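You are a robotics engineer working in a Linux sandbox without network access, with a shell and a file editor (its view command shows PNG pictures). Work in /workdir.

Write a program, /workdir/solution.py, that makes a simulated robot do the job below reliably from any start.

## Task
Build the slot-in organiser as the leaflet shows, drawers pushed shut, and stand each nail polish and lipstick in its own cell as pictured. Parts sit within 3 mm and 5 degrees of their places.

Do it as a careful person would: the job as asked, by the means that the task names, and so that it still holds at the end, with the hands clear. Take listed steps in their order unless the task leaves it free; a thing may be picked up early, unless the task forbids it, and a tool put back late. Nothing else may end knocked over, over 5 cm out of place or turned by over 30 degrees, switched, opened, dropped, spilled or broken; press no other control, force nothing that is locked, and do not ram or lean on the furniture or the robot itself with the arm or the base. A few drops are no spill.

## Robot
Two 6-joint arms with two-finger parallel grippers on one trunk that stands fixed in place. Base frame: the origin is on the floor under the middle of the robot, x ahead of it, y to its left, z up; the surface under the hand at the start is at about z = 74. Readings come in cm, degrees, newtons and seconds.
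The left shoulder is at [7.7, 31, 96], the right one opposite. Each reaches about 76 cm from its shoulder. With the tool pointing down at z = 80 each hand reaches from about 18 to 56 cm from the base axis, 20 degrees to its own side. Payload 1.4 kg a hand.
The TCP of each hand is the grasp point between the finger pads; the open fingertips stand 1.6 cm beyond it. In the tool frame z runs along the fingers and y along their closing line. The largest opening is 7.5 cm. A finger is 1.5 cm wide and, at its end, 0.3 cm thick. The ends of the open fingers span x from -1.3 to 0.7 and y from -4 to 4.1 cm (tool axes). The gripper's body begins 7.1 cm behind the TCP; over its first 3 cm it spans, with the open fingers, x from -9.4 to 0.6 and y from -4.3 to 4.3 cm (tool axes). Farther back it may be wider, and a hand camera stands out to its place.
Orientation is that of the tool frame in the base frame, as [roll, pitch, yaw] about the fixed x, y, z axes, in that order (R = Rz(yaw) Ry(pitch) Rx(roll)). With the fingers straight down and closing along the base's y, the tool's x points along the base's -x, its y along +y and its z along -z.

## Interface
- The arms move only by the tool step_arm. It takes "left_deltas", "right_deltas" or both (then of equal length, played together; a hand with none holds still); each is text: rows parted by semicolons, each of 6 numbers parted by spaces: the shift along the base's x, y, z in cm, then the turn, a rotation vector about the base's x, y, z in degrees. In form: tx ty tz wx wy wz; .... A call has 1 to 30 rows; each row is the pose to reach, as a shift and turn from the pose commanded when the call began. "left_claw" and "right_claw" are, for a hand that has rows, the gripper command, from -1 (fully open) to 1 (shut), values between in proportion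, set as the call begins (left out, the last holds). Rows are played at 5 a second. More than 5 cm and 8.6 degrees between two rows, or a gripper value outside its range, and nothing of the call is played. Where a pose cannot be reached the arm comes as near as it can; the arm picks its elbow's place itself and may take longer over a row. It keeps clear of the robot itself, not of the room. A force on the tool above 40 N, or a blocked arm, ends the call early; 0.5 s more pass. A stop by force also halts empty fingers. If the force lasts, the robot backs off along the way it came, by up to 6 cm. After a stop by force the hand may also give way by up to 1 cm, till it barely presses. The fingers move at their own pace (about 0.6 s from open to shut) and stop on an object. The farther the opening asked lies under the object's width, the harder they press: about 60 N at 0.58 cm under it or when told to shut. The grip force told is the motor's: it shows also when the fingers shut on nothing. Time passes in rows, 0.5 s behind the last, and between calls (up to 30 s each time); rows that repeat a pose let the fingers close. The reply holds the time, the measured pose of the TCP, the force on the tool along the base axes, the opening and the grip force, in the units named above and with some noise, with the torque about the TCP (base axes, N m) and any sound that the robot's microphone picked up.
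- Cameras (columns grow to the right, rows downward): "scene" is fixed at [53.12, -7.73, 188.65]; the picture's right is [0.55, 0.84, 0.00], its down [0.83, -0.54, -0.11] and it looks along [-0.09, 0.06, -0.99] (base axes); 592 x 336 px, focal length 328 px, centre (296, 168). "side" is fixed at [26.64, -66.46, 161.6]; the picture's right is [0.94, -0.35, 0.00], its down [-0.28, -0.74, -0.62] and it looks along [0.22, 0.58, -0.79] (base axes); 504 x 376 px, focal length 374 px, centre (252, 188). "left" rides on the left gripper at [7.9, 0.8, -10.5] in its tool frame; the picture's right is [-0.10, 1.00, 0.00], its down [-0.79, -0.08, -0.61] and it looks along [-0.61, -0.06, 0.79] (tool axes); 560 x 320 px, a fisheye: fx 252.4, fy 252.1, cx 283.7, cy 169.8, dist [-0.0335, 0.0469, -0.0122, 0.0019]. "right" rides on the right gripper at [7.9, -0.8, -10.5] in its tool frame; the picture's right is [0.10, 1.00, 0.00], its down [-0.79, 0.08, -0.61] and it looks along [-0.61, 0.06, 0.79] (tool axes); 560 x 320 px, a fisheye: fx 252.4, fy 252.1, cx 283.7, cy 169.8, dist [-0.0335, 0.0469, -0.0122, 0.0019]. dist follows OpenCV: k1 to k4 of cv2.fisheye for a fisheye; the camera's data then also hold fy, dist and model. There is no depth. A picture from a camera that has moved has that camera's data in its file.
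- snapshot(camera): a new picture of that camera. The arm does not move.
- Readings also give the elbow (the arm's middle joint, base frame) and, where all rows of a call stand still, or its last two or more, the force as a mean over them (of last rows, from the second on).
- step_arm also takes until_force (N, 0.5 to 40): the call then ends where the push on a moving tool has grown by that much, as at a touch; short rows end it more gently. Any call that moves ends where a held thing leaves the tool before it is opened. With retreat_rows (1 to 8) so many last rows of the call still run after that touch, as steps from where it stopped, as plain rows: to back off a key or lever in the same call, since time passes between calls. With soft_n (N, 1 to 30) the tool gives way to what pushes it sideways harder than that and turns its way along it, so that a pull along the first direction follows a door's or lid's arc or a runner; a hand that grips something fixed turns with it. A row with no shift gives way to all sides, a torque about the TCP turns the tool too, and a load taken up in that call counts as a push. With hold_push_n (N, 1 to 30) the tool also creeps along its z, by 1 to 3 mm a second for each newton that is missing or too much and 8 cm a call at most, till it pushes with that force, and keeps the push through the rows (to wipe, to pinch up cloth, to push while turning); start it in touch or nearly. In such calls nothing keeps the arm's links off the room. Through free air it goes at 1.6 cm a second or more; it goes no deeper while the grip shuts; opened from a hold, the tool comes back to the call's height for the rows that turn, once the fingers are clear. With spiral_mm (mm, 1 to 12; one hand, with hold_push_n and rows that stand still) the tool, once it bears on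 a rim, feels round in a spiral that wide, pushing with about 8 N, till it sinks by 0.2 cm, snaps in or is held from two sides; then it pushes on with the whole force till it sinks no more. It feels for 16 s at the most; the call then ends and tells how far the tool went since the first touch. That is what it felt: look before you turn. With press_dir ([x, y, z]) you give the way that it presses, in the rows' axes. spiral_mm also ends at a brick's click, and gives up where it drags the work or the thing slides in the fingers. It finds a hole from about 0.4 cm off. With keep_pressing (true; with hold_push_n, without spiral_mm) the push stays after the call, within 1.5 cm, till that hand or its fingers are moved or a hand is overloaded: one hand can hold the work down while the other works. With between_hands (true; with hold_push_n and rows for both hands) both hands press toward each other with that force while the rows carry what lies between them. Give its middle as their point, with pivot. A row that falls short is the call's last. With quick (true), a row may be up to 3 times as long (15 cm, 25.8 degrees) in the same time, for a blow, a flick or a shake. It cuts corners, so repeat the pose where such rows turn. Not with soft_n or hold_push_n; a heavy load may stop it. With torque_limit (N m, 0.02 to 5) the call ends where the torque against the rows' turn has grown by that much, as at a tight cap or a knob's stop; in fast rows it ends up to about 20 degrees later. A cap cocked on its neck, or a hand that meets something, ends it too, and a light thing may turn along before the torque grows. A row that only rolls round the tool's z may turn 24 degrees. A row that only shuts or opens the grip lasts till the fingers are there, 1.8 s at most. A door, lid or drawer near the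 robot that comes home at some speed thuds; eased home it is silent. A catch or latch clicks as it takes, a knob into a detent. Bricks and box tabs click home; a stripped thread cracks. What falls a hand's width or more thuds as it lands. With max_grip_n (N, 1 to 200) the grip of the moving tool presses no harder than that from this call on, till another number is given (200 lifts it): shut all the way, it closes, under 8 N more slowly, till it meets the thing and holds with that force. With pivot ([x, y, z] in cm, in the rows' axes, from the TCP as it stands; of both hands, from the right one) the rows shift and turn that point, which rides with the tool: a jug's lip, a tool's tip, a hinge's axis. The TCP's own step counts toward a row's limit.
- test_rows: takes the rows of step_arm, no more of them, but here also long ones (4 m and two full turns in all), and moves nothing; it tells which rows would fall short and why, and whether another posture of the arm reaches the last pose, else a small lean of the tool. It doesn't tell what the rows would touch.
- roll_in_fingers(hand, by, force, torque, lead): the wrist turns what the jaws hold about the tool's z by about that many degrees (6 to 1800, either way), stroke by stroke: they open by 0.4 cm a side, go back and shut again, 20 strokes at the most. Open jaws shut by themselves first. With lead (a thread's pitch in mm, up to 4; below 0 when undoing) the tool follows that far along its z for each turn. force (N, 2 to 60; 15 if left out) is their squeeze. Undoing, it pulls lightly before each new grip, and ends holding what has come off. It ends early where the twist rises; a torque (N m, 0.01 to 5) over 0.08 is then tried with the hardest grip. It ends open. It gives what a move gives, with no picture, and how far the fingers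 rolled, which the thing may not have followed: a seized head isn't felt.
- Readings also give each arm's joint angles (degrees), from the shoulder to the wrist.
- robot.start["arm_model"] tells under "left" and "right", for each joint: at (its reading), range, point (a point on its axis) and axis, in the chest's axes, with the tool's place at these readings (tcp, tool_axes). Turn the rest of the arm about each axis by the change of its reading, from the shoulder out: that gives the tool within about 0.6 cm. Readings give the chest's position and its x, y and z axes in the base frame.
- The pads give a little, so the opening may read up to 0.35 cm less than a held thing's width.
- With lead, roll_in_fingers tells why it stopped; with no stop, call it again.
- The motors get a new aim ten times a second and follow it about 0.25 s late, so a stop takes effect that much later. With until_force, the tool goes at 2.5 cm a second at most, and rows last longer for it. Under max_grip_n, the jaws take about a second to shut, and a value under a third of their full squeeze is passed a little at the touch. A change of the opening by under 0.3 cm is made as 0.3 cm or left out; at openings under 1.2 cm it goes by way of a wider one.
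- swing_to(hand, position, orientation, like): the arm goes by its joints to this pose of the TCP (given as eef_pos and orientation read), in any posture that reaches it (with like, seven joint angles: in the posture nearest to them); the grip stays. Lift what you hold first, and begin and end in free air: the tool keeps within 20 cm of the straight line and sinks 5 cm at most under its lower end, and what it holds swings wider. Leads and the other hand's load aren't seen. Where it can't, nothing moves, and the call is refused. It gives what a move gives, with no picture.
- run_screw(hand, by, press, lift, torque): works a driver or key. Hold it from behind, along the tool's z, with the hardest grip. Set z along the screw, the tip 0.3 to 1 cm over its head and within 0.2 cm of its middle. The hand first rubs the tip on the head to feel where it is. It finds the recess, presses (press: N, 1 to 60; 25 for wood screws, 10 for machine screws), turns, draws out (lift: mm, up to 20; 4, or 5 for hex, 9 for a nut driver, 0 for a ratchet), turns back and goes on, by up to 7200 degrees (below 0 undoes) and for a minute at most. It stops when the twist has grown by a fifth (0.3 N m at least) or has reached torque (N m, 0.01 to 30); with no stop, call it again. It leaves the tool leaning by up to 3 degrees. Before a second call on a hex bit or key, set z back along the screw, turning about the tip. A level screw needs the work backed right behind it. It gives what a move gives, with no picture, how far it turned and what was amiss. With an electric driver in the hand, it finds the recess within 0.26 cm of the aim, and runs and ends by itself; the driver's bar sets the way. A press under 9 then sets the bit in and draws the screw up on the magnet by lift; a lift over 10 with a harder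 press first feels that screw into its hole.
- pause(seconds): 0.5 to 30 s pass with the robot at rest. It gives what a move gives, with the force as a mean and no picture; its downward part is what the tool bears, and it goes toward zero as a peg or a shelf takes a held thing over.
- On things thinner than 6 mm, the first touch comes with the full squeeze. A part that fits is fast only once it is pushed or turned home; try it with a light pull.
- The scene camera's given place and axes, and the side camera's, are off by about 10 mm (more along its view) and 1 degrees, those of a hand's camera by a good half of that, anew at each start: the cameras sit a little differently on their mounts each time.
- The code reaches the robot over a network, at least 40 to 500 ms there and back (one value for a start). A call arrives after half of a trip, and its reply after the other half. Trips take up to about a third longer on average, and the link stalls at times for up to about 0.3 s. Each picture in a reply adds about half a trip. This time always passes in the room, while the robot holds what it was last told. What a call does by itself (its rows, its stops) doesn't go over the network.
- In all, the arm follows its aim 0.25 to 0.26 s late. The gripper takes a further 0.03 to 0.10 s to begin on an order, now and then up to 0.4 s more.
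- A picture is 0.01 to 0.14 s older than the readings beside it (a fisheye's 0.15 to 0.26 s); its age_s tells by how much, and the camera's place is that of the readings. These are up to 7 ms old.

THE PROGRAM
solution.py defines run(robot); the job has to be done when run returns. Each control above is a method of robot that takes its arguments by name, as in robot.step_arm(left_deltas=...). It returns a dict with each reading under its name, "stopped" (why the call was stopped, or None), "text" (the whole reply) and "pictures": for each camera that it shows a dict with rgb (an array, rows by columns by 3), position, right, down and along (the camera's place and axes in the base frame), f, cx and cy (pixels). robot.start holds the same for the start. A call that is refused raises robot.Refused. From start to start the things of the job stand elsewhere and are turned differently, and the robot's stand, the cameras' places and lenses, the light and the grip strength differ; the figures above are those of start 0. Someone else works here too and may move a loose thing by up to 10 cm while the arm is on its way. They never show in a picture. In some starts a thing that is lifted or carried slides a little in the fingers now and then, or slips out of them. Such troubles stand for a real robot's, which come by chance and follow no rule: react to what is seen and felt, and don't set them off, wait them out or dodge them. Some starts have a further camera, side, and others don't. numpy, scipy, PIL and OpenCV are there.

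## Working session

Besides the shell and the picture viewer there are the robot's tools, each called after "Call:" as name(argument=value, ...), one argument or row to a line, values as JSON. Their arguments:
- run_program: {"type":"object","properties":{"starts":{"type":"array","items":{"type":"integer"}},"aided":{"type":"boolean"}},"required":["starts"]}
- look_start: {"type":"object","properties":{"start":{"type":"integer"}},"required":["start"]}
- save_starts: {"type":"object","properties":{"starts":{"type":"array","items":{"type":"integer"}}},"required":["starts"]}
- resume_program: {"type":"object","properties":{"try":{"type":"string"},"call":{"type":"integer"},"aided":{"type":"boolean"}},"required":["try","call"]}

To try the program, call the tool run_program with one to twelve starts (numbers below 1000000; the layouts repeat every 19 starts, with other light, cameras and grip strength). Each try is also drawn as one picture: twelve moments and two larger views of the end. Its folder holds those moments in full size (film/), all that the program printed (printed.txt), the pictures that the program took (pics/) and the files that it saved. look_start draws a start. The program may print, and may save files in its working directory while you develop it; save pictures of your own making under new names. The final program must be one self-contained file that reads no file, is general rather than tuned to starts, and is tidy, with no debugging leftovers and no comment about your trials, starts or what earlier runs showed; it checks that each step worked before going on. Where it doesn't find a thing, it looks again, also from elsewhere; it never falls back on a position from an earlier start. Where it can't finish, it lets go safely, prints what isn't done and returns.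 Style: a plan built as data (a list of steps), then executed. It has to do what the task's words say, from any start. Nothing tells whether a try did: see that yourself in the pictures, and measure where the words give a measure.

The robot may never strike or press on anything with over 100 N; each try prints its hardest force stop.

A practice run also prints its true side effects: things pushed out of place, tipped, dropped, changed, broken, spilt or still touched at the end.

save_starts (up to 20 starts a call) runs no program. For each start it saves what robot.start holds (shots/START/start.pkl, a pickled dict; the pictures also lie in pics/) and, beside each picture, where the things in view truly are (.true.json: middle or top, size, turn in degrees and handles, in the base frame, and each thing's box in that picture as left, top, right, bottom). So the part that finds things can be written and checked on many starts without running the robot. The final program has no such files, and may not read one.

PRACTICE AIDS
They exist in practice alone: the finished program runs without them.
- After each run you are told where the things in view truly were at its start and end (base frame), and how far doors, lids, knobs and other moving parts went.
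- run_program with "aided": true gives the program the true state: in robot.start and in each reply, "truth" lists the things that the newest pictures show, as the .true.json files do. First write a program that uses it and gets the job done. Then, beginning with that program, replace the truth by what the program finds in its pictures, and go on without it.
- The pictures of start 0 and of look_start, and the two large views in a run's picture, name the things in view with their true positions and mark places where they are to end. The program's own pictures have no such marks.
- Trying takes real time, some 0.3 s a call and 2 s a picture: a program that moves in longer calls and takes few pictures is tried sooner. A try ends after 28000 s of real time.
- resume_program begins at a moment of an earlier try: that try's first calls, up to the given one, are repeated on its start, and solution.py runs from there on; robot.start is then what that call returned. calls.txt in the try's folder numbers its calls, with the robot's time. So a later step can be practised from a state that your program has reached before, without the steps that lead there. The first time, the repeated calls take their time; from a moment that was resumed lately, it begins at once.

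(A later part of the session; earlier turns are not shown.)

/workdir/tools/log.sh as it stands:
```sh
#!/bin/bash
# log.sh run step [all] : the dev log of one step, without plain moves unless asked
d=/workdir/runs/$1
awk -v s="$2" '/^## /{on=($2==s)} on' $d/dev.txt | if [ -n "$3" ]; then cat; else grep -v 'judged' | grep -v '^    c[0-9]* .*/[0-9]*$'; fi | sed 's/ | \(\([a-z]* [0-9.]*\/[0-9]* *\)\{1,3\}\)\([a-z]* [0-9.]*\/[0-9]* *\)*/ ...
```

```bash
cd /workdir && bash tools/log.sh 053_start131 6 all | cut -c1-220 | head -120; cat src/80_strokes.py | sed -n 1,131p
```

```text
## 6 fit_in right side 0
  SEIZE left ways 0 cost 3.1 [-2.5 0.0 4.0] tool tilt 20
    c139 t336 l n20 at[52.7 29.6 87.1] off[0.21 0.06 0.16 -0.0 -0.2 -0.1] F[-1 0 0] w1.81/0
  L140 0.2s l[-0.23 -0.04 -0.15 0.2 0.5 -0.2] | rigsid 0.96/56 rac 0.94/51 londiv 0.92/66 
    c141 t338 l n2 at[52.7 29.6 87.1] off[0.20 0.03 0.15 -0.0 -0.2 -0.1] F[-1 -0 1] w3.01/0
    c142 t341 l n10 at[52.8 28.9 83.1] off[0.07 0.04 0.21 0.3 -0.3 -0.3] F[0 1 1] w3.01/0
  L143 0.2s l[0.15 0.03 0.00 -0.0 0.0 -0.1] | rigsid 0.88/45 rac 0.94/47 londiv 0.85/92 
    c144 t344 l n9 at[52.6 27.7 80.2] off[-0.02 -0.05 0.00 0.1 -0.1 0.2] F[0 1 1] w3.01/0
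    c145 t346 l n4 at[52.6 27.7 80.2] off[-0.05 -0.05 -0.03 0.1 0.0 0.2] F[-1 1 1] w0.51/57
    c146 t349 l n8 at[52.5 27.7 81.7] off[-0.14 -0.05 -0.28 0.0 0.2 0.0] F[-1 -0 -1] w0.50/57
    c147 t354 r n21 at[20.9 -42.6 103.0] off[0.01 -0.08 -0.03 -0.1 -0.3 -0.1] F[0 1 0] w7.47/0
    c148 t359 l n22 at[38.4 -6.1 90.4] off[0.37 0.21 1.88 0.4 -2.0 0.3] F[-2 0 5] w0.51/58
    c149 t362 l n11 at[38.2 -6.1 92.1] off[-0.17 0.04 -0.24 0.3 0.1 -0.2] F[-0 -0 -1] w0.50/57
FAILED something is in the way of the left hand
== f6_0 call 150 cpu 35
## 6 fit_in right side 1
  L151 0.1s l[0.21 0.28 0.30 0.4 -0.2 -0.3] | rigsid 0.69/48 bacpan 0.83/103 bas 0.90/102 grip[-0.00 -0.01 0.02 -0.0 -0.2 -0.0]
    c152 t366 l n5 at[38.8 -7.1 90.4] off[0.65 -0.50 1.56 -1.5 -2.5 0.3] F[0 1 3] w0.50/57
    c153 t369 l n11 at[38.7 -7.0 92.3] off[-0.06 0.04 -0.16 0.2 0.0 -0.0] F[0 0 -0] w0.50/57
FAILED something is in the way of the left hand
== f6_1 call 154 cpu 35
## 6 fit_in right side 2
  L155 0.1s l[-0.00 0.04 0.02 0.0 0.0 0.1] | rigsid 0.74/47 bacpan 0.90/112 bas 0.91/98 grip[-0.05 -0.02 0.00 -0.2 1.6 0.0]
    c156 t373 l n5 at[38.8 -7.2 90.1] off[0.85 -0.50 1.31 -1.4 -2.6 0.6] F[-0 -1 4] w0.50/57
    c157 t376 l n10 at[38.6 -6.8 91.5] off[-0.22 0.39 -0.63 1.1 0.8 0.0] F[1 -0 -2] w0.50/57
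FAILED something is in the way of the left hand
== f6_2 call 158 cpu 35
## 6 fit_in right side 3
  L159 0.1s l[0.28 -0.06 0.02 0.2 0.2 0.1] | rigsid 0.73/48 bacpan 0.82/110 bas 0.36/106 grip[0.01 0.00 0.06 0.1 0.6 0.0]
  L159w 0.1s l[1.25 -0.45 0.62 -1.3 -3.8 0.8] | rigsid 0.73/48 bacpan 0.86/109 bas 0.28/100 grip[0.03 -0.01 -0.02 -0.1 -0.8 -0.1]
    c160 t380 l n5 at[38.6 -7.2 89.7] off[0.48 -0.59 0.88 -1.8 -1.6 -0.1] F[1 0 -1] w0.50/57
    c161 t386 r n24 at[35.9 -21.3 95.8] off[-0.03 -0.03 -0.11 0.0 0.5 -0.2] F[-0 -0 1] w7.47/0
  L163 0.3s l[-0.20 -0.02 -0.06 -0.0 -0.1 0.4] r[0.14 0.11 -0.31 0.2 -0.2 0.4] | rigsid 0.36/95 bas 0.94/175 bacpan 0.73/143 grip[-0.10 0.00 0.05 0.1 0.0 -0.0]
  L163w 0.4s l[-0.51 -0.09 0.03 -0.1 0.1 0.1] r[0.21 -0.18 -0.36 0.2 -0.3 -0.1] | rigsid 0.48/87 bas 0.93/199 bacpan 0.75/142 grip[-0.46 -0.00 -0.85 0.1 9.9 -0.1]
FAILED the right side is not where it was
== f6_3 call 163 cpu 36
## 6 fit_in right side 4
    c164 t393 r n23 at[20.9 -42.5 103.0] off[-0.06 0.05 -0.06 -0.1 -0.2 0.1] F[-0 0 -0] w7.47/0
    c165 t395 l n4 at[37.5 -7.1 89.0] off[0.22 -0.65 0.32 -1.5 -0.5 -0.3] F[1 -2 -1] w0.50/57
    c166 t400 r n18 at[34.4 -20.3 96.9] off[0.03 -0.00 -0.11 -0.2 -0.1 0.1] F[-0 -1 0] w7.47/0
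  L168 0.3s l[0.02 -0.02 -0.01 0.0 0.1 -0.0] r[0.08 -0.19 -0.22 0.3 0.7 -0.7] | rigsid 0.48/91 bas 0.96/176 bacpan 0.80/135 grip[-0.42 -0.03 -0.76 -0.2 5.2 -0.4]
  L168w 0.4s l[0.09 -0.08 -0.04 0.1 0.1 0.0] r[0.17 -0.36 -0.33 0.1 0.6 -0.8] | rigsid 0.48/91 bas 0.96/177 bacpan 0.80/135 grip[-0.57 -0.01 -0.98 -0.2 7.5 -0.2]
FAILED the right side is not where it was
== f6_4 call 168 cpu 37
## 6 fit_in right side 5
    c169 t406 r n17 at[21.0 -42.5 103.0] off[0.07 0.01 -0.07 0.0 -0.1 0.0] F[-0 -0 -0] w7.47/0
    c170 t408 l n5 at[37.3 -8.3 89.0] off[-0.02 -1.42 0.38 -3.5 -0.3 -0.5] F[-2 -0 -1] w0.50/57
    c171 t411 l n9 at[37.2 -8.5 91.2] off[-0.13 -0.22 0.10 -0.4 0.1 -0.0] F[1 -1 -1] w0.50/57
FAILED something is in the way of the left hand
== f6_5 call 172 cpu 37
## 6 fit_in right side 6
  L173 0.1s l[-0.02 0.08 -0.03 0.0 -0.2 -0.1] | rigsid 0.70/48 bacpan 0.93/95 bas 0.90/101 grip[0.06 -0.02 0.04 -0.3 -1.7 -0.2]
    c174 t414 l n4 at[37.9 -7.9 90.1] off[0.48 -0.88 1.42 -2.2 -2.2 -0.0] F[-1 1 2] w0.50/57
    c175 t417 l n10 at[37.9 -7.9 92.2] off[-0.05 -0.04 0.07 0.1 -0.2 -0.1] F[-1 -0 -0] w0.50/57
FAILED something is in the way of the left hand
== f6_6 call 176 cpu 38
## 6 fit_in right side 7
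  L177 0.1s l[-0.02 -0.02 -0.03 0.0 -0.0 0.0] | rigsid 0.67/46 bacpan 0.90/94 bas 0.93/92 grip[0.28 0.01 0.02 0.1 -1.3 -0.1]
  L177w 0.1s l[-0.02 -0.03 -0.03 0.0 -0.1 0.0] | rigsid 0.67/46 bacpan 0.90/95 bas 0.93/92 grip[0.30 0.01 0.01 0.1 -1.3 -0.1]
    c178 t421 l n5 at[37.6 -7.5 90.0] off[0.35 -0.47 1.29 -1.5 -1.8 0.2] F[0 -0 4] w0.50/57
    c179 t424 l n10 at[37.6 -7.5 91.8] off[-0.03 -0.07 -0.23 -0.2 0.2 -0.1] F[-1 1 -2] w0.50/57
FAILED something is in the way of the left hand
== f6_7 call 180 cpu 38
## 6 fit_in right side 8
  L181 0.2s l[0.01 -0.01 -0.00 -0.0 -0.0 0.0] | rigsid 0.73/47 bacpan 0.06/95 bas 0.93/100 grip[-0.14 -0.00 -0.07 0.0 1.1 -0.0]
  L181w 0.2s l[-0.01 -0.06 0.27 0.3 0.0 -0.0] | rigsid 0.74/47 bacpan 0.08/92 bas 0.81/102 grip[-0.19 -0.00 -0.11 -0.0 1.5 -0.0]
    c182 t428 l n5 at[37.7 -6.1 89.2] off[0.14 0.30 0.49 1.1 -1.0 -0.4] F[1 -1 1] w0.51/56
    c183 t434 r n24 at[35.4 -20.5 95.4] off[-0.00 -0.00 -0.20 -0.2 0.3 0.2] F[-0 -0 0] w7.47/0
  L185 0.3s l[0.07 0.00 0.06 -0.3 -0.1 0.1] r[-0.11 -0.14 -0.16 0.1 0.1 -0.4] | rigsid 0.47/98 bas 0.93/193 bacpan 0.85/125 grip[-0.88 0.07 -1.23 1.1 1.9 -1.5]
  L185w 0.4s l[0.03 -0.09 0.16 -0.7 0.0 0.0] r[-0.06 -0.10 -0.18 0.2 0.1 -0.4] | rigsid 0.51/98 bas 0.94/191 bacpan 0.86/125 grip[-1.14 0.08 -1.63 1.2 4.4 -1.5]
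FAILED the right side is not where it was
== end call 185 cpu 40


# ----------------------------------------------------------------------------------------------
# How each part is worked into its place. Poses, pushes (N) and spots are in the axes of that place.
# ----------------------------------------------------------------------------------------------

# The part goes to a pose and pushes there at one of its spots, while it is shaken by so much along and about its
# axes; afterwards that spot has to lie under a height. The first stroke of each list is in free air and is lined up
# by sight.
Stroke = collections.namedtuple("Stroke", "at push spot rows shake under",
                                defaults=((0, 0, 0), (0, 0, 0), 5, (0, 0, 0, 0, 0, 0), np.inf))


def back_panel_strokes(end, face):
    """A lower corner finds the groove, slides to its end, and the rest of the edge follows it down."""
    corner = np.array([10.1 * end, 0.3 * face, 0])
    tilted, pitched = about(corner, (-6 * face, 4 * end, 0)), about(corner, (0, 4 * end, 0))
    return [Stroke(shift(-0.45 * end, -0.3 * face, 1.5) @ tilted),
            Stroke(shift(-0.45 * end, -0.3 * face, 0.7) @ tilted, (0, 0, -1.2), corner),
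            Stroke(shift(-0.45 * end, 0.15 * face, 0.4) @ tilted, (0, 0.8 * face, -1.2), corner, 8),
            Stroke(shift(-0.2 * end, 0, 0.1) @ pitched, (0.8 * end, 0, -1.2), corner, 6, under=0.55),
            Stroke(shift(0.1 * end, 0, 0) @ about(corner, (0, 2.6 * end, 0)), (1.0 * end, 0, -1.5), corner, 6),
            Stroke(shift(0.1 * end, 0, 0), (1.0 * end, 0, -3), (0, 0, 0), 12, (0, 0, 0, 2, 0, 1)),
            Stroke(np.eye(4), (0, 0, -5), (0, 0, 0), 10, (0.1, 0, 0, 1, 0, 0.5))]


def side_panel_strokes(end, face):
    """The panel's body finds the back panel's slot, sinks to its floor, and slides forward till its own slot drops
    over the back panel."""
    joint = np.array([GROOVE_Y - SIDE_Y, 0, 0])
    edge = np.array([2.6, 0.3 * face, 0])
    rolled, pitched = about(edge, (-6 * face, 0, 0)), about(joint, (0, 8, 0))
    return [Stroke(shift(1.0, -0.3 * face, 6.7) @ rolled),
            Stroke(shift(1.0, -0.3 * face, 6.0) @ rolled, (0, 0, -1.0), edge),
            Stroke(shift(1.0, 0.15 * face, 5.8) @ rolled, (0, 1.2 * face, -1.0), edge, 8),
            Stroke(shift(1.0, 0, 5.3), (0, 0, -1.0), edge, 10, (0, 0.15, 0, 1.5, 0, 1), under=5.7),
            Stroke(shift(0.9, 0, 2.9) @ pitched, (0, 0, -0.8), joint, 8, under=3.4),
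            Stroke(shift(-0.35, 0, 2.8) @ pitched, (-0.8, 0, -0.8), joint, 14),
            Stroke(shift(0, 0, 2.3), (0, 0, -1.0), joint, 14, (0.1, 0.15, 0, 1.5, 0, 0), under=2.7),
            Stroke(shift(0, 0, 0.7), (0, 0, -1.2), (0, 0, 0), 10, (0, 0, 0, 1, 1, 0), under=1.3),
            Stroke(np.eye(4), (0, 0, -1.2), (0, 0, 0), 24, (0.15, 0, 0, 1, 1, 2.5)),
            Stroke(np.eye(4), (0, 0, -5), (0, 0, 0), 8, (0, 0, 0, 0.7, 0.7, 0.5))]


def deck_strokes(end, face):
    """The front tips of the side panels find their grooves one after the other, and the grooves' ends; then the
    deck comes down on the back panel."""
    tip, front = np.array([GROOVE_X * end, -4.4, 0]), np.array([0, -4.4, 0])
    tilted, pitched = about(tip, (4, 4 * end, 0)), about(front, (4, 0, 0))
    return [Stroke(shift(0.3 * end, -0.5, 1.3) @ tilted),
            Stroke(shift(0.3 * end, -0.5, 0.45) @ tilted, (0, 0, -1.2), tip),
            Stroke(shift(-0.25 * end, -0.5, 0.3) @ tilted, (-1.2 * end, 0, -1.2), tip, 10),
            Stroke(shift(0, -0.5, 0.15) @ pitched, (0, 0, -1.5), front, 20, (0.2, 0, 0, 0, 0, 0)),
            Stroke(shift(0, 0.1, 0.1) @ pitched, (0, 1.2, -1.2), front, 10),
            Stroke(np.eye(4), (0, 0.5, -2), (0, 2, 0), 24, (0, 0.2, 0, 0, 0, 0.7)),
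            Stroke(np.eye(4), (0, 0, -5), (0, 1, 0), 10, (0.1, 0.1, 0, 1, 0.7, 0.4))]


def long_divider_strokes(end, face):
    """One end dips into the well and finds its notch from inside; then the other end is shaken into its own."""
    tip = np.array([8.85 * end, 0, 0])
    pitched = about(tip, (0, 6 * end, 0))
    return [Stroke(shift(-0.8 * end, 0, 3.0) @ pitched),
            Stroke(shift(-0.8 * end, 0, 1.4) @ pitched),
            Stroke(shift(0.05 * end, 0, 1.4) @ pitched, (1.2 * end, 0, 0), tip + UP, 20, (0, 0.3, 0, 0, 0, 0)),
            Stroke(shift(0.05 * end, 0, 1.4), (1.5 * end, 0, -1), tip, 24, (0, 0, 0, 0, 0, 2)),
            Stroke(np.eye(4), (0, 0, -1.5), (0, 0, 0), 10, (0, 0, 0, 2, 1, 0.5)),
            Stroke(np.eye(4), (0, 0, -5), (0, 0, 0), 6)]


def short_divider_strokes(end, face):
    """The divider's body finds the long divider's slot; one end dips and finds its notch, and the other follows."""
    edge, tip = np.array([0.9 * end, 0.2 * face, 0]), np.array([4.15 * end, 0, 0])
    rolled, pitched = about(edge, (-7 * face, 0, 0)), about(edge, (0, 8 * end, 0))
    return [Stroke(shift(-0.9 * end, -0.2 * face, 3.7) @ rolled),
            Stroke(shift(-0.9 * end, -0.2 * face, 2.9) @ rolled, (0, 0, -1.2), edge),
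            Stroke(shift(-0.9 * end, 0.15 * face, 2.7) @ rolled, (0, 1.2 * face, -1.2), edge, 8),
            Stroke(shift(-0.9 * end, 0, 2.1) @ pitched, (0, 0, -1.2), edge, 10, (0, 0.15, 0, 1.5, 0, 1), under=2.7),
            Stroke(shift(0, 0, 2.1) @ pitched, (1.2 * end, 0, 0), tip + UP, 20, (0, 0, 0, 0, 0, 3)),
            Stroke(shift(0, 0, 1.3), (1.0 * end, 0, -1.2), (0, 0, 0), 14, (0, 0, 0, 1.5, 0, 1.5)),
            Stroke(shift(0, 0, 0.5), (0, 0, -1.2), (0, 0, 0), 16, (0.2, 0, 0, 1.5, 1.5, 0)),
            Stroke(np.eye(4), (0, 0, -5), (0, 0, 0), 8, (0, 0, 0, 1, 1, 1))]


def drawer_strokes(end, face):
    """The drawer's rear edge is set on the base's lip under the deck; one corner leads into the bay and finds its
    side; then the drawer slides in as far as the fingers allow."""
    heel, corner = np.array([0, 4.9, 0]), np.array([4.1 * end, 4.9, 0])
    raised, askew = about(heel, (9, 0, 0)), about(corner, (0, 0, 5 * end))
    return [Stroke(shift(0, -11, 0.6)),
            Stroke(shift(-0.35 * end, -8.55, 0.6) @ raised, (0, 0.2, 0), heel, 10),
            Stroke(shift(-0.35 * end, -8.5, 0.05) @ raised, (0, 0.3, -0.6), heel),
            Stroke(shift(-0.35 * end, -8.3, -0.05) @ askew, (0, 0.2, -0.6), heel, 6),
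            Stroke(shift(-0.35 * end, -7.65, -0.05) @ askew, (0, 0.3, -0.5), heel),
            Stroke(shift(0.15 * end, -7.65, -0.05) @ askew, (0.8 * end, 0.2, -0.5), corner, 6),
            Stroke(shift(0.1 * end, -7.3, -0.05), (0.6 * end, 0.5, -0.5), heel, 14, (0.2, 0, 0, 0, 0, 0)),
            Stroke(shift(0, -6.0, 0), (0, 0.5, -0.3), heel, 10, (0.15, 0, 0, 0, 0, 1)),
            Stroke(shift(0, -3.2, 0), (0, 0.5, 0), heel, 12, (0, 0, 0, 0, 0, 1))]


def bottle_strokes(end, face):
    """The bottle is pressed only once it is down: a push in free air would swing the soft wrist aside."""
    return [Stroke(shift(z=3.8)), Stroke(shift(z=0.6), rows=7), Stroke(shift(z=-0.05), rows=6),
            Stroke(np.eye(4), (0, 0, -1.2), rows=3)]


STROKES = {BACK: back_panel_strokes, SIDE: side_panel_strokes, DECK: deck_strokes, LONG: long_divider_strokes,
           SHORT: short_divider_strokes, DRAWER: drawer_strokes,
           **{SHAPES[name]: bottle_strokes for name in POLISHES + LIPSTICKS}}


def variants(shape):
    """The lists of strokes for a part, with either end and either face leading."""
    ends = (1, -1) if isinstance(shape, Solid) else (1,)
    faces = (1,) if shape in (DECK, LONG, DRAWER) else ends
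    return [STROKES[shape](end, face) for end in ends for face in faces]


def courses(shape):
    return [[stroke.at for stroke in strokes] for strokes in variants(shape)]


def stations(shape):
    """A rough course: where a part is, untilted, at the first and at the last of its strokes."""
    strokes = STROKES[shape](0, 0)
    return [[pose(strokes[0].at[:3, 3]), strokes[-1].at]]


def place_on_base(name):
    parent, at = PLACES[name]
    return at if parent == "base" else place_on_base(parent) @ at
```

```bash
cd /workdir && cat src/82_handling.py src/72_motion.py
```

```text
# ----------------------------------------------------------------------------------------------
# Taking, dragging and setting down
# ----------------------------------------------------------------------------------------------

LIFTED = [[shift(z=2), np.eye(4)]]


class Lost(Failed):
    """A thing is not where it was taken to be."""

    def __init__(self, thing):
        super().__init__(f"the {thing.name} is not where it was")
        self.thing = thing


def company(world, *things):
    """These things, what carries them, and their neighbours."""
    group = list(things) + world.near(things[-1].centre, 7)
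    for thing in group:
        if isinstance(thing.on, Thing):
            group.append(thing.on)
    return list(dict.fromkeys(group))


def behold(world, arms, *things):
    """Looks at things and their neighbours; the things have to show."""
    sight = world.look(arms, company(world, *things)).adopt()
    for thing in reversed(things):
        if not sight.sure(thing, pieces=8):
            raise Lost(thing)
    return sight


def hover(world, arm, thing, at, then):
    """Brings a hand to a pose given in a thing's axes, by sight, as long as it can go on from there to another."""
    for _ in range(3):
        if arm.slack(thing.T @ np.array([at, then])).min() < 0:
            raise NoWay(f"the {thing.name} is just out of reach")
        world.glide(arm, [thing.T @ at])
        behold(world, [arm], thing)
        if apart(arm.T, thing.T @ at)[0] < 0.6:
            break


def check_knob(world, view, drawer):
    """Makes sure that a drawer's knob is on the side that is taken for its front."""
    search, poses = searching(world, view.what, view.T, but=[drawer]), alike(drawer, drawer.T)
    marks = [search.facing(drawer, T) for T in poses]
    if marks[0] < -0.08 < max(marks):
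        drawer.at = poses[np.argmax(marks)]
        raise Failed(f"the {drawer.name} faces another way")


def reach_for(world, arm, thing, ways, grip, up=UP, press=0.0, shut=0.0):
    """Brings the open fingers round a thing from one of its sides, to a grip, both given in its axes; presses them down
    with so many newtons and shuts them. Gives the hand's pose before they shut. The grip counts as missed till then."""
    top = (corners(thing.shape.hull) @ up).max()
    if thing.shape is RACK:
        top = TRAY_FLOOR + (3 if world["middle divider"].on is thing else RAIL)
    closing = unit(grip[:3, 1] - up * (grip[:3, 1] @ up))
    back = unit(closing * (grip[:3, 2] @ closing) - grip[:3, 2])
    depth = (top - apply(grip, TIP * UP) @ up + 0.5) / (back @ up) + 0.3
    thing.missed.append(grip)
    make_room(world, arm, [thing.T @ grip])
    approach(world, arm, shift(z=1.5) @ thing.T @ pose((depth + 2.5) * back) @ grip)
    thing.unsettle(STANDING)
    sight = behold(world, [arm], thing)
    if thing.shape is DRAWER and thing.on is None:
        check_knob(world, sight.views[arm], thing)
    world.grip(arm, ways.opening)
    for aside in (0, 0.2, -0.2):
        hover(world, arm, thing, pose(depth * back + aside * closing) @ grip, grip)
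        poses = [thing.T @ pose(far * back + aside * closing) @ grip for far in (depth - 0.6, 0)]
        above = thing.T[:3, :3] @ up
        world.move(arm, poses, 0.6, push=-press * above, spot=TIP * UP)
        before = arm.T
        if (arm.read - arm.aim)[:3, 3] @ above < 0.45:
            world.grip(arm, shut)
            if -min(0.45, ways.width * 0.6) < arm.opening - ways.width < 0.35 + 0.8 * abs(grip[:3, 1] @ up):
                thing.missed.pop()
                return before
            world.grip(arm, ways.opening)
        world.move(arm, [pose(thing.T[:3, :3] @ back * depth) @ arm.T])
        thing.unsettle(STANDING)
        thing.spread = np.maximum(thing.spread, LEANING * (thing.on is world["rack"]))
    raise Failed(f"the fingers did not shut on the {thing.name}")


def seize(world, thing, hold):
    """Shuts a hand on a thing, which it then holds."""
    arm, ways = hold.arm, hold.ways
    grip, at = hold.take @ ways.taken[hold.index, hold.slant], ways.spots[hold.index]
    press = 1.5 * (thing.upset and ways is not GRASPS[thing.shape])
    before = reach_for(world, arm, thing, ways, grip, (hold.take @ at)[:3, 2], press)
    miss = offset(thing.T @ grip, before) * (1, 0, 1, 0, 1, 0)
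    thing.put(arm, inv(ways.held[hold.index] @ step(miss)), IN_HAND, at, ways)
    arm.holds = thing


def righted(world, arm):
    """A hand's pose at which the part that it holds leans no more than its rails allow, as far as there is room."""
    thing = arm.holds
    upright, most = flat(*thing.T[:3, 3], yaw_of(thing.T)), 1 - 4 / max(4, tilt_of(thing.T))
    poses = np.array([blend(thing.T, upright, share) for share in np.linspace(0, most, 7)]) @ inv(thing.at)
    room = world.room(poses, hand_balls(thing.ways.width))
    free = (arm.slack(shift(z=1.8) @ poses) > 0) & (room > min(0.8, room[0] - 0.1))
    return poses[np.cumprod(free[1:]).sum()]


def pick(world, thing, hold):
    """Takes a thing and draws it clear of what it stood on or in. One that sticks is left there."""
    arm, seated, stood = hold.arm, thing.rides_on(world["base"]), (thing.on, thing.at, thing.spread)
    seize(world, thing, hold)
    start = righted(world, arm) if stood[0] is world["rack"] else arm.T
    if seated:
        withdraw(world, arm)
    else:
        world.move(arm, [start, pose(0.9 * ((start @ thing.at @ thing.pivot)[:3, 2] + UP)) @ start], 0.5, 2.5)
    if (arm.aim - arm.read)[2, 3] > 0.7:
        world.move(arm, [start], 0.5)
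        let_go(world, arm, *stood)
        thing.missed.append(hold.take @ hold.ways.taken[hold.index, hold.slant])
        raise Failed(f"the {thing.name} sticks")


def slipped(arm):
    """Whether what a hand is taken to hold has left its fingers."""
    return arm.holds is not None and arm.opening < arm.holds.ways.width * 0.4


def seat_of(world, thing):
    parent, at = PLACES[thing.name]
    return world[parent].T @ at


def way_out(thing):
    return np.array([0, -1.0, 0]) if thing.shape is DRAWER else UP


def withdraw(world, arm):
    """Draws a held part straight out of its place, to where its strokes begin."""
    thing, seat = arm.holds, seat_of(world, arm.holds)
    back = np.abs(way_out(thing)) * (variants(thing.shape)[0][0].at - inv(seat) @ thing.T)[:3, 3]
    world.move(arm, [pose(seat[:3, :3] @ back) @ arm.T], 0.5)


def let_go(world, arm, on, at, spread):
    """Opens the fingers round what they hold, which now rests at a pose on something, and draws them back."""
    thing, ways, arm.holds = arm.holds, arm.holds.ways, None
    thing.put(on, at, spread)
    world.grip(arm, ways.width + 1.2)
    world.move(arm, [drawn_back(arm.T)], 0.8)


def drawn_back(T):
    return shift(z=0.7) @ T @ shift(z=-3.3)


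def parking_spots(world, thing, but=()):
    """The best free places for a part on the table or on the tray, to the left and to the right, with their costs. The spot
    at which it is held faces up."""
    stance = resting_on(thing, pose(R=thing.pivot[:3, :3].T))
    outline = apply(stance, corners(thing.shape.hull))[:, :2]
    margin = 0.9 if tilt_of(stance) < 1 else 3.0
    low, high = outline.min(0) - margin, outline.max(0) + margin
    radius = min(2.5, (high - low).min() / 2)
    marks = [np.linspace(a + radius, b - radius, math.ceil((b - a - 2 * radius) / 4 - 1e-6) + 1) for a, b in zip(low, high)]
    feet = np.array([(x, y, 1, radius) for x, y in itertools.product(*marks)])
    yaws = [0] if isinstance(thing.shape, Round) and tilt_of(stance) < 1 else range(0, 360, 30)
    spots = np.array([flat(x, y, z, yaw) for x in range(26, 66, 2) for y in range(-70, 70, 2)
                      for z in [world.floor((x, y, TABLE))] for yaw in yaws])
    balls, tray = np.vstack([moved(T, feet) for T in spots]), world["tray"]
    gaps = [gaps_to_boxes(balls, other.T, other.shape.hull[None]) for other in world.known() + world.fixtures
            if other not in (thing, tray, *but) and not other.held]
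    kept = world.kept_free[world.kept_free[:, 2] - world.kept_free[:, 3] < TABLE + 9.5]
    gaps += [cKDTree(kept[kept[:, 3].round() == size, :2]).query(balls[:, :2])[0] - radius - max(1, size - 1)
             for size in np.unique(kept[:, 3].round())] + [world.on_table(balls) - 3.5]
    inside = (tray.shape.hull[1, :2] - np.abs(apply(inv(tray.T), balls[:, :3])[:, :2])).min(1)
    gaps += [4 * (np.where(balls[:, 2] > TABLE + 1.25, inside, -inside) - radius)]
    gap = np.min(gaps, 0).reshape(len(spots), -1).min(1)
    spots, gap = spots[gap > 0.3], gap[gap > 0.3]
    costs = 6 / gap + 0.04 * np.linalg.norm(spots[:, :3, 3] - thing.centre, axis=1)
    order = np.argsort(costs)
    best = np.concatenate([order[(spots[order, 1, 3] > 0) == left][:750] for left in (True, False)])
    return spots[best] @ stance, costs[best]


def onward(world, thing, spots):
    """The costs of carrying a part on from each of some places to where it belongs."""
    ways, goal = GRASPS[thing.shape], world.site @ place_on_base(thing.name)
    costs = [giving(arm, ways, spots, LIFTED).min(1) + giving(arm, ways, goal, stations(thing.shape)).min(0) + ways.costs
             for arm in world.arms]
    return np.minimum(np.min(costs, (0, 2)), 12 + 0.2 * np.linalg.norm(spots[:, :3, 3] - goal[:3, 3], axis=1))


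def berths(world, thing, but=()):
    """A few free places that a part can be carried to, and from there on to where it belongs; the best first."""
    ways, (spots, costs) = thing.ways, parking_spots(world, thing, but)
    costs += onward(world, thing, spots)
    if thing.held:
        poses = spots[:, None] @ ways.turns @ inv(thing.at)
        now = crowding(world, strain(thing.on, poses, 2), shift(z=0.35) @ poses, ways.width + 1.2, [thing])
        spots, costs = spots @ ways.turns[now.argmin(1)], costs + now.min(1)
    else:
        costs += np.min([giving(arm, ways, spots, LIFTED).min(1) + taking(arm, ways, thing.T).min((0, 2)) + ways.costs
                         for arm in world.arms], (0, 2))
    return spots[np.argsort(costs)[:min(16, np.isfinite(costs).sum())]]


def park(world, thing):
    """Sets a part down at a free place. Where there is none for a drawer, bottles make room for the next attempt."""
    if awkward(world, thing):
        take_up(world, thing)
    for T in berths(world, thing):
        hold = None if thing.held else choose(world, thing, T, LIFTED)
        if hold:
            pick(world, thing, hold)
        if thing.held:
            return set_down(world, thing.on, T @ hold.give if hold else T)
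    if thing.shape is DRAWER:
        for T in berths(world, thing, [other for other in world.small() if other.shape is not DRAWER])[:1]:
            clear(world, moved(T, thing.balls + (0, 0, 0, 1.5)), but=[world[name] for name in DRAWERS])
    raise NoWay(f"no free place for the {thing.name}")


def set_down(world, arm, T):
    thing = arm.holds
    approach(world, arm, shift(z=2) @ T @ inv(thing.at))
    world.look([arm], company(world, thing)).adopt()
    world.move(arm, [shift(z=0.4) @ T @ inv(thing.at)], 0.6)
    world.move(arm, [T @ inv(thing.at)], 0.15, push=-1.5 * UP)
    world.relax(arm)
    thing.upset = tilt_of(T) > 1
    let_go(world, arm, None, levelled(thing.T, T, thing.middle), ROUGH / 2)
    behold(world, [arm], thing)


def in_the_way(world, balls, margin=1.0):
    return [thing for thing in world.small() if gaps_to_boxes(balls, thing.T, thing.shape.hull[None]).min() < margin]


def clear(world, balls, but=()):
    """Parks the bottles and drawers that stand among some balls."""
    kept, world.kept_free = world.kept_free, np.vstack([world.kept_free, balls])
    try:
        for thing in in_the_way(world, balls):
            if thing not in but:
                park(world, thing)
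    finally:
        world.kept_free = kept


def glide_path(start, goal, via=None, long_way=False):
    """Poses on the table from one to another: straight, or by a point at which all the turning is done."""
    angle = wrap(yaw_of(goal) - yaw_of(start))
    angle -= long_way * math.copysign(360, angle)
    marks = [np.r_[start[:2, 3], 0], np.r_[goal[:2, 3], angle]]
    if via is not None:
        marks[1:1] = [np.r_[via, 0], np.r_[via, angle]]
    rows = [marks[0]]
    for a, b in zip(marks, marks[1:]):
        rows += list(np.linspace(a, b, math.ceil(np.linalg.norm((b - a) / (2.5, 2.5, 12))) + 1)[1:])
    return np.array([flat(x, y, TABLE, yaw_of(start) + yaw) for x, y, yaw in rows])


def drags(world, thing, path, crowded):
    """The cheapest series of grips that drag a thing along a path: their cost, and for each the arm, the grip and
    the poses."""
    ways, but = GRASPS[thing.shape], [thing, world["middle divider"]] + world.small()
    grips = ways.taken.reshape(-1, 4, 4)
    fixed = (ways.costs[:, None] + ways.slant_costs).ravel() + shyness(thing, grips)
    panels = [other for other in world.known() if other.on is thing and thing.shape is BASE]
    if panels:
        fixed = crowding(world, fixed, shift(z=0.9) @ thing.T @ grips, ways.opening, set(world.known()) - set(panels))
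    poses, but = path[:, None] @ grips, but + panels
    costs = np.array([strain(arm, poses, 1.5) + fixed for arm in world.arms])
    if crowded:
        costs[costs > np.sort(costs, axis=2)[:, :, 150:151]] = np.inf
        costs = np.array([crowding(world, each, shift(z=0.9) @ poses, ways.opening, but) for each in costs])
    plans = {len(path) - 1: (0.0, [])}
    for first in reversed(range(len(path) - 1)):
        worst, plans[first] = np.maximum.accumulate(costs[:, first:], axis=1), (np.inf, [])
        for last in range(first + 1, len(path)):
            side, k = np.unravel_index(np.argmin(worst[:, last - first]), worst[:, 0].shape)
            cost = 3 + worst[side, last - first, k] + plans[last][0]
            if cost < plans[first][0]:
                plans[first] = (cost, [(world.arms[side], grips[k], path[first:last + 1])] + plans[last][1])
    return plans[0]


def drag(world, thing, arm, grip, path, pull):
    """Pinches a lip or a rail of a thing and slides it along a path, pulling with so many newtons."""
    riders = [other for other in world.small() if world.floor(other.centre) > TABLE and thing.shape is RACK
              and (np.abs(apply(inv(thing.T), other.centre)[:2]) < thing.shape.hull[1, :2]).all()]
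    swept = [moved(T, thing.balls) for T in path[1:]]
    hand = np.vstack([moved(T @ grip @ shift(z=-back), hand_balls(OPEN / 2)) for T in path for back in (0, 3)])
    first = len(hand) // len(path)
    clear(world, np.vstack(swept + [hand]), but=set(riders) - set(in_the_way(world, hand[:first], 0.5)))
    riders = [other for other in riders if other.T[2, 3] > TABLE + 0.25]
    press, shut = (3.5, GRASPS[RACK].width - 0.22) if thing.shape is RACK else (1.0, 0.0)
    reach_for(world, arm, thing, thing.ways, grip, UP, press, shut)
    before, held = thing.T, inv(arm.T) @ thing.T
    way = pull * unit(path[-1][:3, 3] - path[0][:3, 3])
    try:
        world.move(arm, [T @ inv(held) for T in path[1:]], 0.9, 3.5, push=way - press * UP, spot=TIP * UP)
    finally:
        now = arm.T @ held
        thing.put(None, flat(*now[:2, 3], TABLE, yaw_of(now)), ROUGH / 2)
        for other in riders:
            other.put(None, thing.T @ inv(before) @ other.T, ROUGH / 2)
        world.relax(arm)
        world.grip(arm, thing.ways.opening)
        world.move(arm, [arm.within_reach(shift(z=1.5) @ arm.T @ shift(z=-4))])
    behold(world, [arm], thing)


# ----------------------------------------------------------------------------------------------
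# Ways through the room, and places to look from
# ----------------------------------------------------------------------------------------------

LIFTS = sorted(itertools.product((0, 4, 8, 13, 19), repeat=2), key=sum)
ARMS_APART, CLEARANCE = 7.5, 3.0
ASTRAY = np.array([(2.3 * math.cos(angle), 2.3 * math.sin(angle), 0, 0) for angle in np.arange(8) * math.pi / 4])
AIMS = np.array([turn(z=bearing) @ turn(y=tilt) @ turn(z=roll) @ DOWN for bearing in range(0, 360, 20)
                 for tilt in (10, 25, 40, 55, 70, 82) for roll in range(0, 360, 30)])


class NoWay(Failed):
    """A move that was not begun, for want of a clear way."""


def by_joints(arm, waypoints):
    """True poses, a few degrees of the joints apart, through some waypoints."""
    joints = [np.clip(arm.solve(arm.reading(T))[0], *LIMITS.T) for T in waypoints]
    poses = []
    for a, b in zip(joints, joints[1:]):
        count = math.ceil(np.abs((b - a) / (3, 3, 3, 5, 5, 8)).max() - 1e-3)
        poses += [arm.true(arm.links(q)[0]) for q in np.linspace(a, b, count + 1)[1:]]
    return poses or [waypoints[-1]]


def between_arms(world, arm, poses):
    """The gap to the other arm at each pose."""
    other = world.other(arm)
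    balls = other.laden(other.T)
    return np.array([gaps_to_balls(arm.laden(T), balls).min() for T in poses])


def detours(arm, start, goal):
    """Waypoints to try between two poses: lifts first, then the tucked posture, then ways round at random."""
    def beside(T, way):
        return arm.within_reach(pose(way) @ T) if np.any(way) else T

    for up, down in LIFTS:
        yield [beside(start, up * UP), beside(goal, down * UP)]
    tucked = np.r_[arm.solve(arm.aim)[0][0] / 2 + arm.solve(goal)[0][0] / 2, REST[1:]]
    for lift in (0, 5, 12):
        yield [beside(start, lift * UP), arm.true(arm.links(tucked)[0]), beside(goal, lift * UP)]
    for first, second in np.random.default_rng(0).normal(5 * UP, 7, (50, 2, 3)):
        yield [beside(start, first), beside(goal, second * (0.5, 0.5, 1))]


def route(world, arm, goal, alone):
    """The lowest way to a pose that keeps well clear of everything, or else the clearest; None if all touch."""
    def gaps(poses):
        gap = world.gaps(np.vstack([arm.laden(T) for T in poses])).reshape(len(poses), -1).min(1)
        return gap if alone else np.minimum(gap, between_arms(world, arm, poses) - ARMS_APART + CLEARANCE)

    start, best = arm.true(arm.aim), (-np.inf, None)
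    ends = gaps([start, goal])
    for count, way in enumerate(detours(arm, start, goal)):
        if best[0] > 0 or best[1] and count > len(LIFTS) + 2:
            break
        poses = by_joints(arm, [start, *way, goal])
        gone = cdist([T[:3, 3] for T in poses], [start[:3, 3], goal[:3, 3]])
        gap, wanted = gaps(poses), np.minimum(CLEARANCE, (ends + 0.3 * gone).min(1)) - 0.25
        if (gap > np.minimum(0.4, wanted)).all() and (gap - wanted).min() > best[0]:
            best = ((gap - wanted).min(), poses)
    return best[1]


def travel(world, arm, goal):
    """Takes a hand to a pose by a clear way; an empty other hand makes room."""
    other = world.other(arm)
    poses = route(world, arm, goal, alone=not other.holds and not resting(other))
    if not poses:
        raise NoWay(f"no clear way for the {arm.name} hand")
    make_room(world, arm, poses)
    arm.trim *= 0.5
    world.glide(arm, poses, 3.0, 7.0, learning=0)


def approach(world, arm, T):
    """Takes a hand towards a pose. After a long way without a look it stops as far above it as it takes to be off
    sideways without touching anything."""
    def safe(stage):
        return world.gaps_to_things((arm.laden(stage) + ASTRAY[:, None]).reshape(-1, 4)).min() > 0.3

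    stages = [arm.within_reach(shift(z=lift) @ T) for lift in (0, 2, 4, 6, 8, 10)]
    far = apart(arm.true(arm.seen_at), T)
    stages = filter(safe, stages) if far[0] > 10 or far[1] > 25 else iter(stages)
    travel(world, arm, next(stages, arm.within_reach(T)))


def resting(arm):
    return np.abs(arm.joints - REST).max() < 5


def rest(world, arm):
    if not resting(arm):
        poses = route(world, arm, arm.true(arm.links(REST)[0]), alone=False)
        if not poses:
            raise NoWay(f"no clear way back for the {arm.name} hand")
        world.move(arm, poses, 3.0, 7.0, rest=2)


def make_room(world, arm, poses):
    """Sends the other hand to its rest if it is close to where this one is going to work."""
    if not world.other(arm).holds and between_arms(world, arm, poses).min() < ARMS_APART + 1:
        rest(world, world.other(arm))


def vantages(world, arm, points, far=24.0, height=50.0, across=None, spare=()):
    """Poses, with their costs, from which a hand's camera sees points from about this far and this many degrees
    above, if it can along a level direction, and that leave room for the other hand at some spare poses."""
    target, other, hand = points.mean(0), world.other(arm), hand_balls(OPEN)
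    poses = np.vstack([pose(target) @ AIMS @ shift(0.45 * d - 7.9, 0, 10.5 - 0.89 * d)
                       for d in far + np.array([-3, 2, 8, 15])])
    sight, joints = target - (poses @ arm.mount)[:, :3, 3], arm.solve(poses)[0]
    distance = np.linalg.norm(sight, axis=1)
    costs = strain(arm, poses) + np.abs(distance - far) / 6 + np.abs(joints[:, 5] - arm.joints[5]) / 200
    costs += ((np.arcsin(-sight[:, 2] / distance) / RAD - height) / 20) ** 2 + np.maximum(joints[:, 0] - 45, 0) / 10
    if across is not None:
        costs += 2.5 * (1 - np.abs(unit(sight[:, :2]) @ unit(across[:2])))
    screens = [(thing.shape, thing.T) for thing in world.near(target, 10) + world.carried() * (not len(spare))]
    order, busy, found = np.argsort(costs)[:np.isfinite(costs).sum()], np.zeros((0, 4)), []
    if other.holds or len(spare):
        screens.append((Gripper(other.opening), other.T))
        busy = np.vstack([other.laden(T) for T in [other.T, *spare]])
        for ball in hand[hand[:, 3] > 2]:
            spots = np.c_[poses[order, :3, :3] @ ball[:3] + poses[order, :3, 3], np.full(len(order), ball[3])]
            order = order[gaps_to_balls(spots, busy) > ARMS_APART + 0.5]
    for k in order[:400][world.room(poses[order[:400]], hand) > 3]:
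        if len(found) < 60 and not (len(busy) and gaps_to_balls(arm.balls(poses[k], OPEN), busy).min() < ARMS_APART + 0.5):
            eye = (poses[k] @ arm.mount)[:3, 3]
            hidden = np.any([shape.hides(apply(inv(T), eye), apply(inv(T), points)) for shape, T in screens], 0)
            found.append((costs[k] + 5 * np.mean(hidden), arm, poses[k]))
    return found


def look_from(world, arms, points, **wishes):
    """Takes the hand that does it best to a place from which it sees points."""
    places, tried = [place for arm in arms for place in vantages(world, arm, points, **wishes)], []
    for _, arm, T in sorted(places, key=lambda place: place[0]):
        if len(tried) < 6 and all(apart(T, U)[0] > 6 for U in tried):
            tried.append(T)
            try:
                travel(world, arm, T)
            except (NoWay, Blocked):
                continue
            if not arm.holds:
                world.grip(arm, OPEN)
            return arm
    raise NoWay("there is no place to look from")
```

```bash
cd /workdir && cat tools/devlog.py | head -120; cat src/70_grasp.py | sed -n 1,110p
```

```text
import pickle as _pickle, atexit as _atexit
class Logged:
    def __init__(self, robot):
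        self._r = robot; self.start = robot.start; self.Refused = robot.Refused
        self._f = open('log.pkl', 'wb'); self.n = 0; self.last = robot.start
        self.put(('start', {}, robot.start))
    def put(self, x):
        _pickle.dump(x, self._f); self._f.flush()
    def __getattr__(self, name):
        f = getattr(self._r, name)
        def call(**kw):
            self.n += 1
            r = f(**kw)
            self.last = r
            q = dict(r)
            q['pictures'] = {c: {k: v for k, v in p.items() if k != 'rgb'} for c, p in r.get('pictures', {}).items()}
            self.put((name, kw, q))
            return r
        return call


# ----------------------------------------------------------------------------------------------
# Ways to hold each kind of part
# ----------------------------------------------------------------------------------------------


def grasp(at, yaw=0.0, lean=0.0, slant=0.0):
    """The tool's pose with the fingertips at a pose. At yaw 0 the fingers close along y; they lean in the plane
    of their pads and slant out of it."""
    return at @ turn(z=yaw) @ turn(x=slant) @ turn(y=lean) @ DOWN @ shift(z=-TIP)


def spot(point, facing=(0, 0, 0), cost=0.0):
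    """A place for the fingertips, with its cost: the hand comes down along its z and closes along its y."""
    return pose(point, rot(facing)), cost


class Grasps:
    """The grasps of one kind of part at some spots; turns are those that leave the part alike. Fingers that slant turn
    the part as they shut, which may press its far edge down by no more than the dip. Grounded fingertips stand on
    their spot with their lowest corner."""

    def __init__(self, shape, spots, width, opening, slant=0, turns=(0,), ease=1.0, dip=np.inf, grounded=False, apart=5):
        self.width, self.opening = width, opening
        bulk, fingers = (hand_balls(opening)[(hand_balls(opening)[:, 3] > 1) == big] for big in (True, False))
        rows = [(at @ shift(z=0.65 * grounded * abs(math.sin(lean * RAD))), flip, lean, cost + (lean / 18) ** 2)
                for at, cost in spots for flip in (0, 180)[:1 + (len(turns) < 3)] for lean in range(-40, 41, apart)]
        rows = [row for row in rows if gaps_to_boxes(moved(grasp(*row[:3]), bulk), np.eye(4), shape.boxes).min() > 0.6]
        slants = np.linspace(-slant, slant, 9 if slant else 1)
        self.spots, self.costs = np.array([row[0] for row in rows]), np.array([row[3] for row in rows])
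        self.held = np.array([grasp(*row[:3]) for row in rows])
        self.taken = np.array([[grasp(*row[:3], angle) for angle in slants] for row in rows])
        gaps = [[gaps_to_boxes(moved(T, fingers), np.eye(4), shape.boxes).min() for T in row] for row in self.taken]
        dips = np.array([[-apply(T @ inv(held), corners(shape.hull))[:, 2].min() for T in row]
                         for held, row in zip(self.held, self.taken)])
        self.slant_costs = np.where(dips > dip, np.inf, (slants / 7) ** 2 / ease + 6 * ramp(np.array(gaps), 0.1, -0.4))
        self.turns = np.array([turn(z=angle) for angle in turns])


def along_top(xs, z):
    return [spot((x, 0, z), cost=0.15 * abs(x)) for x in xs]


def flat_rescues(shape, xs, turns=(0,)):
    """A flat part is pinched across its height from either face, or by its faces from below or at an end."""
    length, thick, height = np.ptp(shape.hull, axis=0)
    edges = [spot((x, side * deep, height / 2), (90 * side, 0, 0), cost + 0.2 * (length / 2 - abs(x)))
             for x in xs for side in (-1, 1) for deep, cost in ((thick / 2, 1), (thick / 2 + 0.7, 0))]
    faces = [spot((x, 0, 1.1), (0, 180, 0)) for x in xs]
    faces += [spot((side * (length / 2 - 0.9), 0, height / 2), (0, 90 * side, 0)) for side in (-1, 1)]
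    return [Grasps(shape, edges, height, min(OPEN, height + 1.6), 0, turns, grounded=True, apart=8),
            Grasps(shape, faces, thick, thick + 1.6, 12, turns, apart=10)]


def round_rescue(shape, heights, width, beyond):
    """A bottle is pinched from the side, with the fingertips a little beyond its axis."""
    spots = [spot((-side * beyond, 0, z), (0, 90 * side, 0)) for z in heights for side in (-1, 1)]
    return Grasps(shape, spots, width, width + 1.1, 0, range(0, 360, 10), grounded=True, apart=10)


# The base is held by the lip outside a groove, with one finger in that groove.
LIPS = [spot((x, 5.04, GROOVE_FLOOR), cost=0.1 * abs(x)) for x in (-6, 0, 6)]
LIPS += [spot((x, y, GROOVE_FLOOR), (0, 0, 90), 0.6) for x in (-10.24, 10.24) for y in (-2.5, 1)]
BOTH_WAYS, ALL_ROUND = (0, 180), range(0, 360, 15)
GRASPS = {
    BACK: Grasps(BACK, along_top((-6, -3, 0, 3, 6), 4.0), 0.6, 3.0, 12, BOTH_WAYS),
    SIDE: Grasps(SIDE, along_top((-2.5, 0, 1.2), 4.0), 0.6, 3.0, 12),
    LONG: Grasps(LONG, along_top((-6.5, -2.2, 2.2, 6.5), 1.8), 0.4, 2.5, 12, BOTH_WAYS),
    SHORT: Grasps(SHORT, along_top((-2.1, 2.1), 1.9), 0.4, 2.5, 12, BOTH_WAYS),
    DECK: Grasps(DECK, [spot((x, -4.3, 1.7), cost=0.4 * abs(x)) for x in (-2.2, 0, 2.2)], 0.8, 3.2, 36, ease=6, dip=1.7),
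    DRAWER: Grasps(DRAWER, [spot((0, -3.17, 3.15))], 0.3, 2.8, 24, ease=3, dip=1.7),
    BASE: Grasps(BASE, LIPS, 1.6, 2.4, 8, grounded=True),
    RACK: Grasps(RACK, [spot((0, RAILS["middle divider"][2], TRAY_FLOOR))], 1.4, 2.5, 16),
    **{SHAPES[name]: Grasps(SHAPES[name], along_top([0], 5.8), 1.48, 3.6, 0, ALL_ROUND) for name in POLISHES},
    **{SHAPES[name]: Grasps(SHAPES[name], along_top([0], 5.2), 2.2, 4.0, 0, ALL_ROUND) for name in LIPSTICKS}}

# Further grasps for parts that have fallen; they do not serve at the part's place.
RESCUES = {
    BACK: flat_rescues(BACK, (-7.5, -4, 0, 4, 7.5), BOTH_WAYS), SIDE: flat_rescues(SIDE, (-3.8, 2.2)),
    LONG: flat_rescues(LONG, (-7.5, -2.2, 2.2, 7.5), BOTH_WAYS), SHORT: flat_rescues(SHORT, (-3.2, 3.2), BOTH_WAYS),
    DECK: [], DRAWER: [],
    **{SHAPES[name]: [round_rescue(SHAPES[name], [1.8], 3.06, 0.6), round_rescue(SHAPES[name], [6.4], 1.48, 0.6)]
       for name in POLISHES},
    **{SHAPES[name]: [round_rescue(SHAPES[name], [1.4, 5.6], 2.2, 0.6)] for name in LIPSTICKS}}

# How far a planned pose keeps from the limits of reach: if there is a choice, as a rule, and at a pinch.
AMPLE, SPARE, BARELY = 2.2, 0.7, 0.1

# A way to carry a part: the arm, the grasp, and the part's turn and the slant as it is taken and its turn as it is set.
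Hold = collections.namedtuple("Hold", "cost arm ways index take slant give")


def strain(arm, poses, lift=0.0, margin=SPARE):
    """How much it costs an arm to be at true poses, and above them by a lift; infinite where it cannot."""
    slack = np.minimum(arm.slack(poses), arm.slack(shift(z=lift) @ poses)) if lift else arm.slack(poses)
    lowest = (poses[..., 2, :3] @ BULK[:, :3].T - BULK[:, 3]).min(-1) + poses[..., 2, 3]
    return np.where((slack > margin) & (lowest > TABLE), 2.0 / np.maximum(slack - margin + SPARE, SPARE) ** 2, np.inf)


def taking(arm, ways, T, margin=SPARE):
    """The costs of taking a part that stands at one pose or many, by turn, grasp and slant."""
    poses = T[..., None, None, None, :, :] @ (ways.turns[:, None, None] @ ways.taken)
    return 2 * strain(arm, poses, 2, min(margin, 2.0)) + ways.slant_costs


def giving(arm, ways, frames, courses, margin=SPARE):
    """The costs of bringing a part along the easiest of some courses (lists of offsets from one frame or many), by
    turn and grasp."""
    frames, held = frames[..., None, None, :, :], ways.turns[:, None] @ ways.held
```

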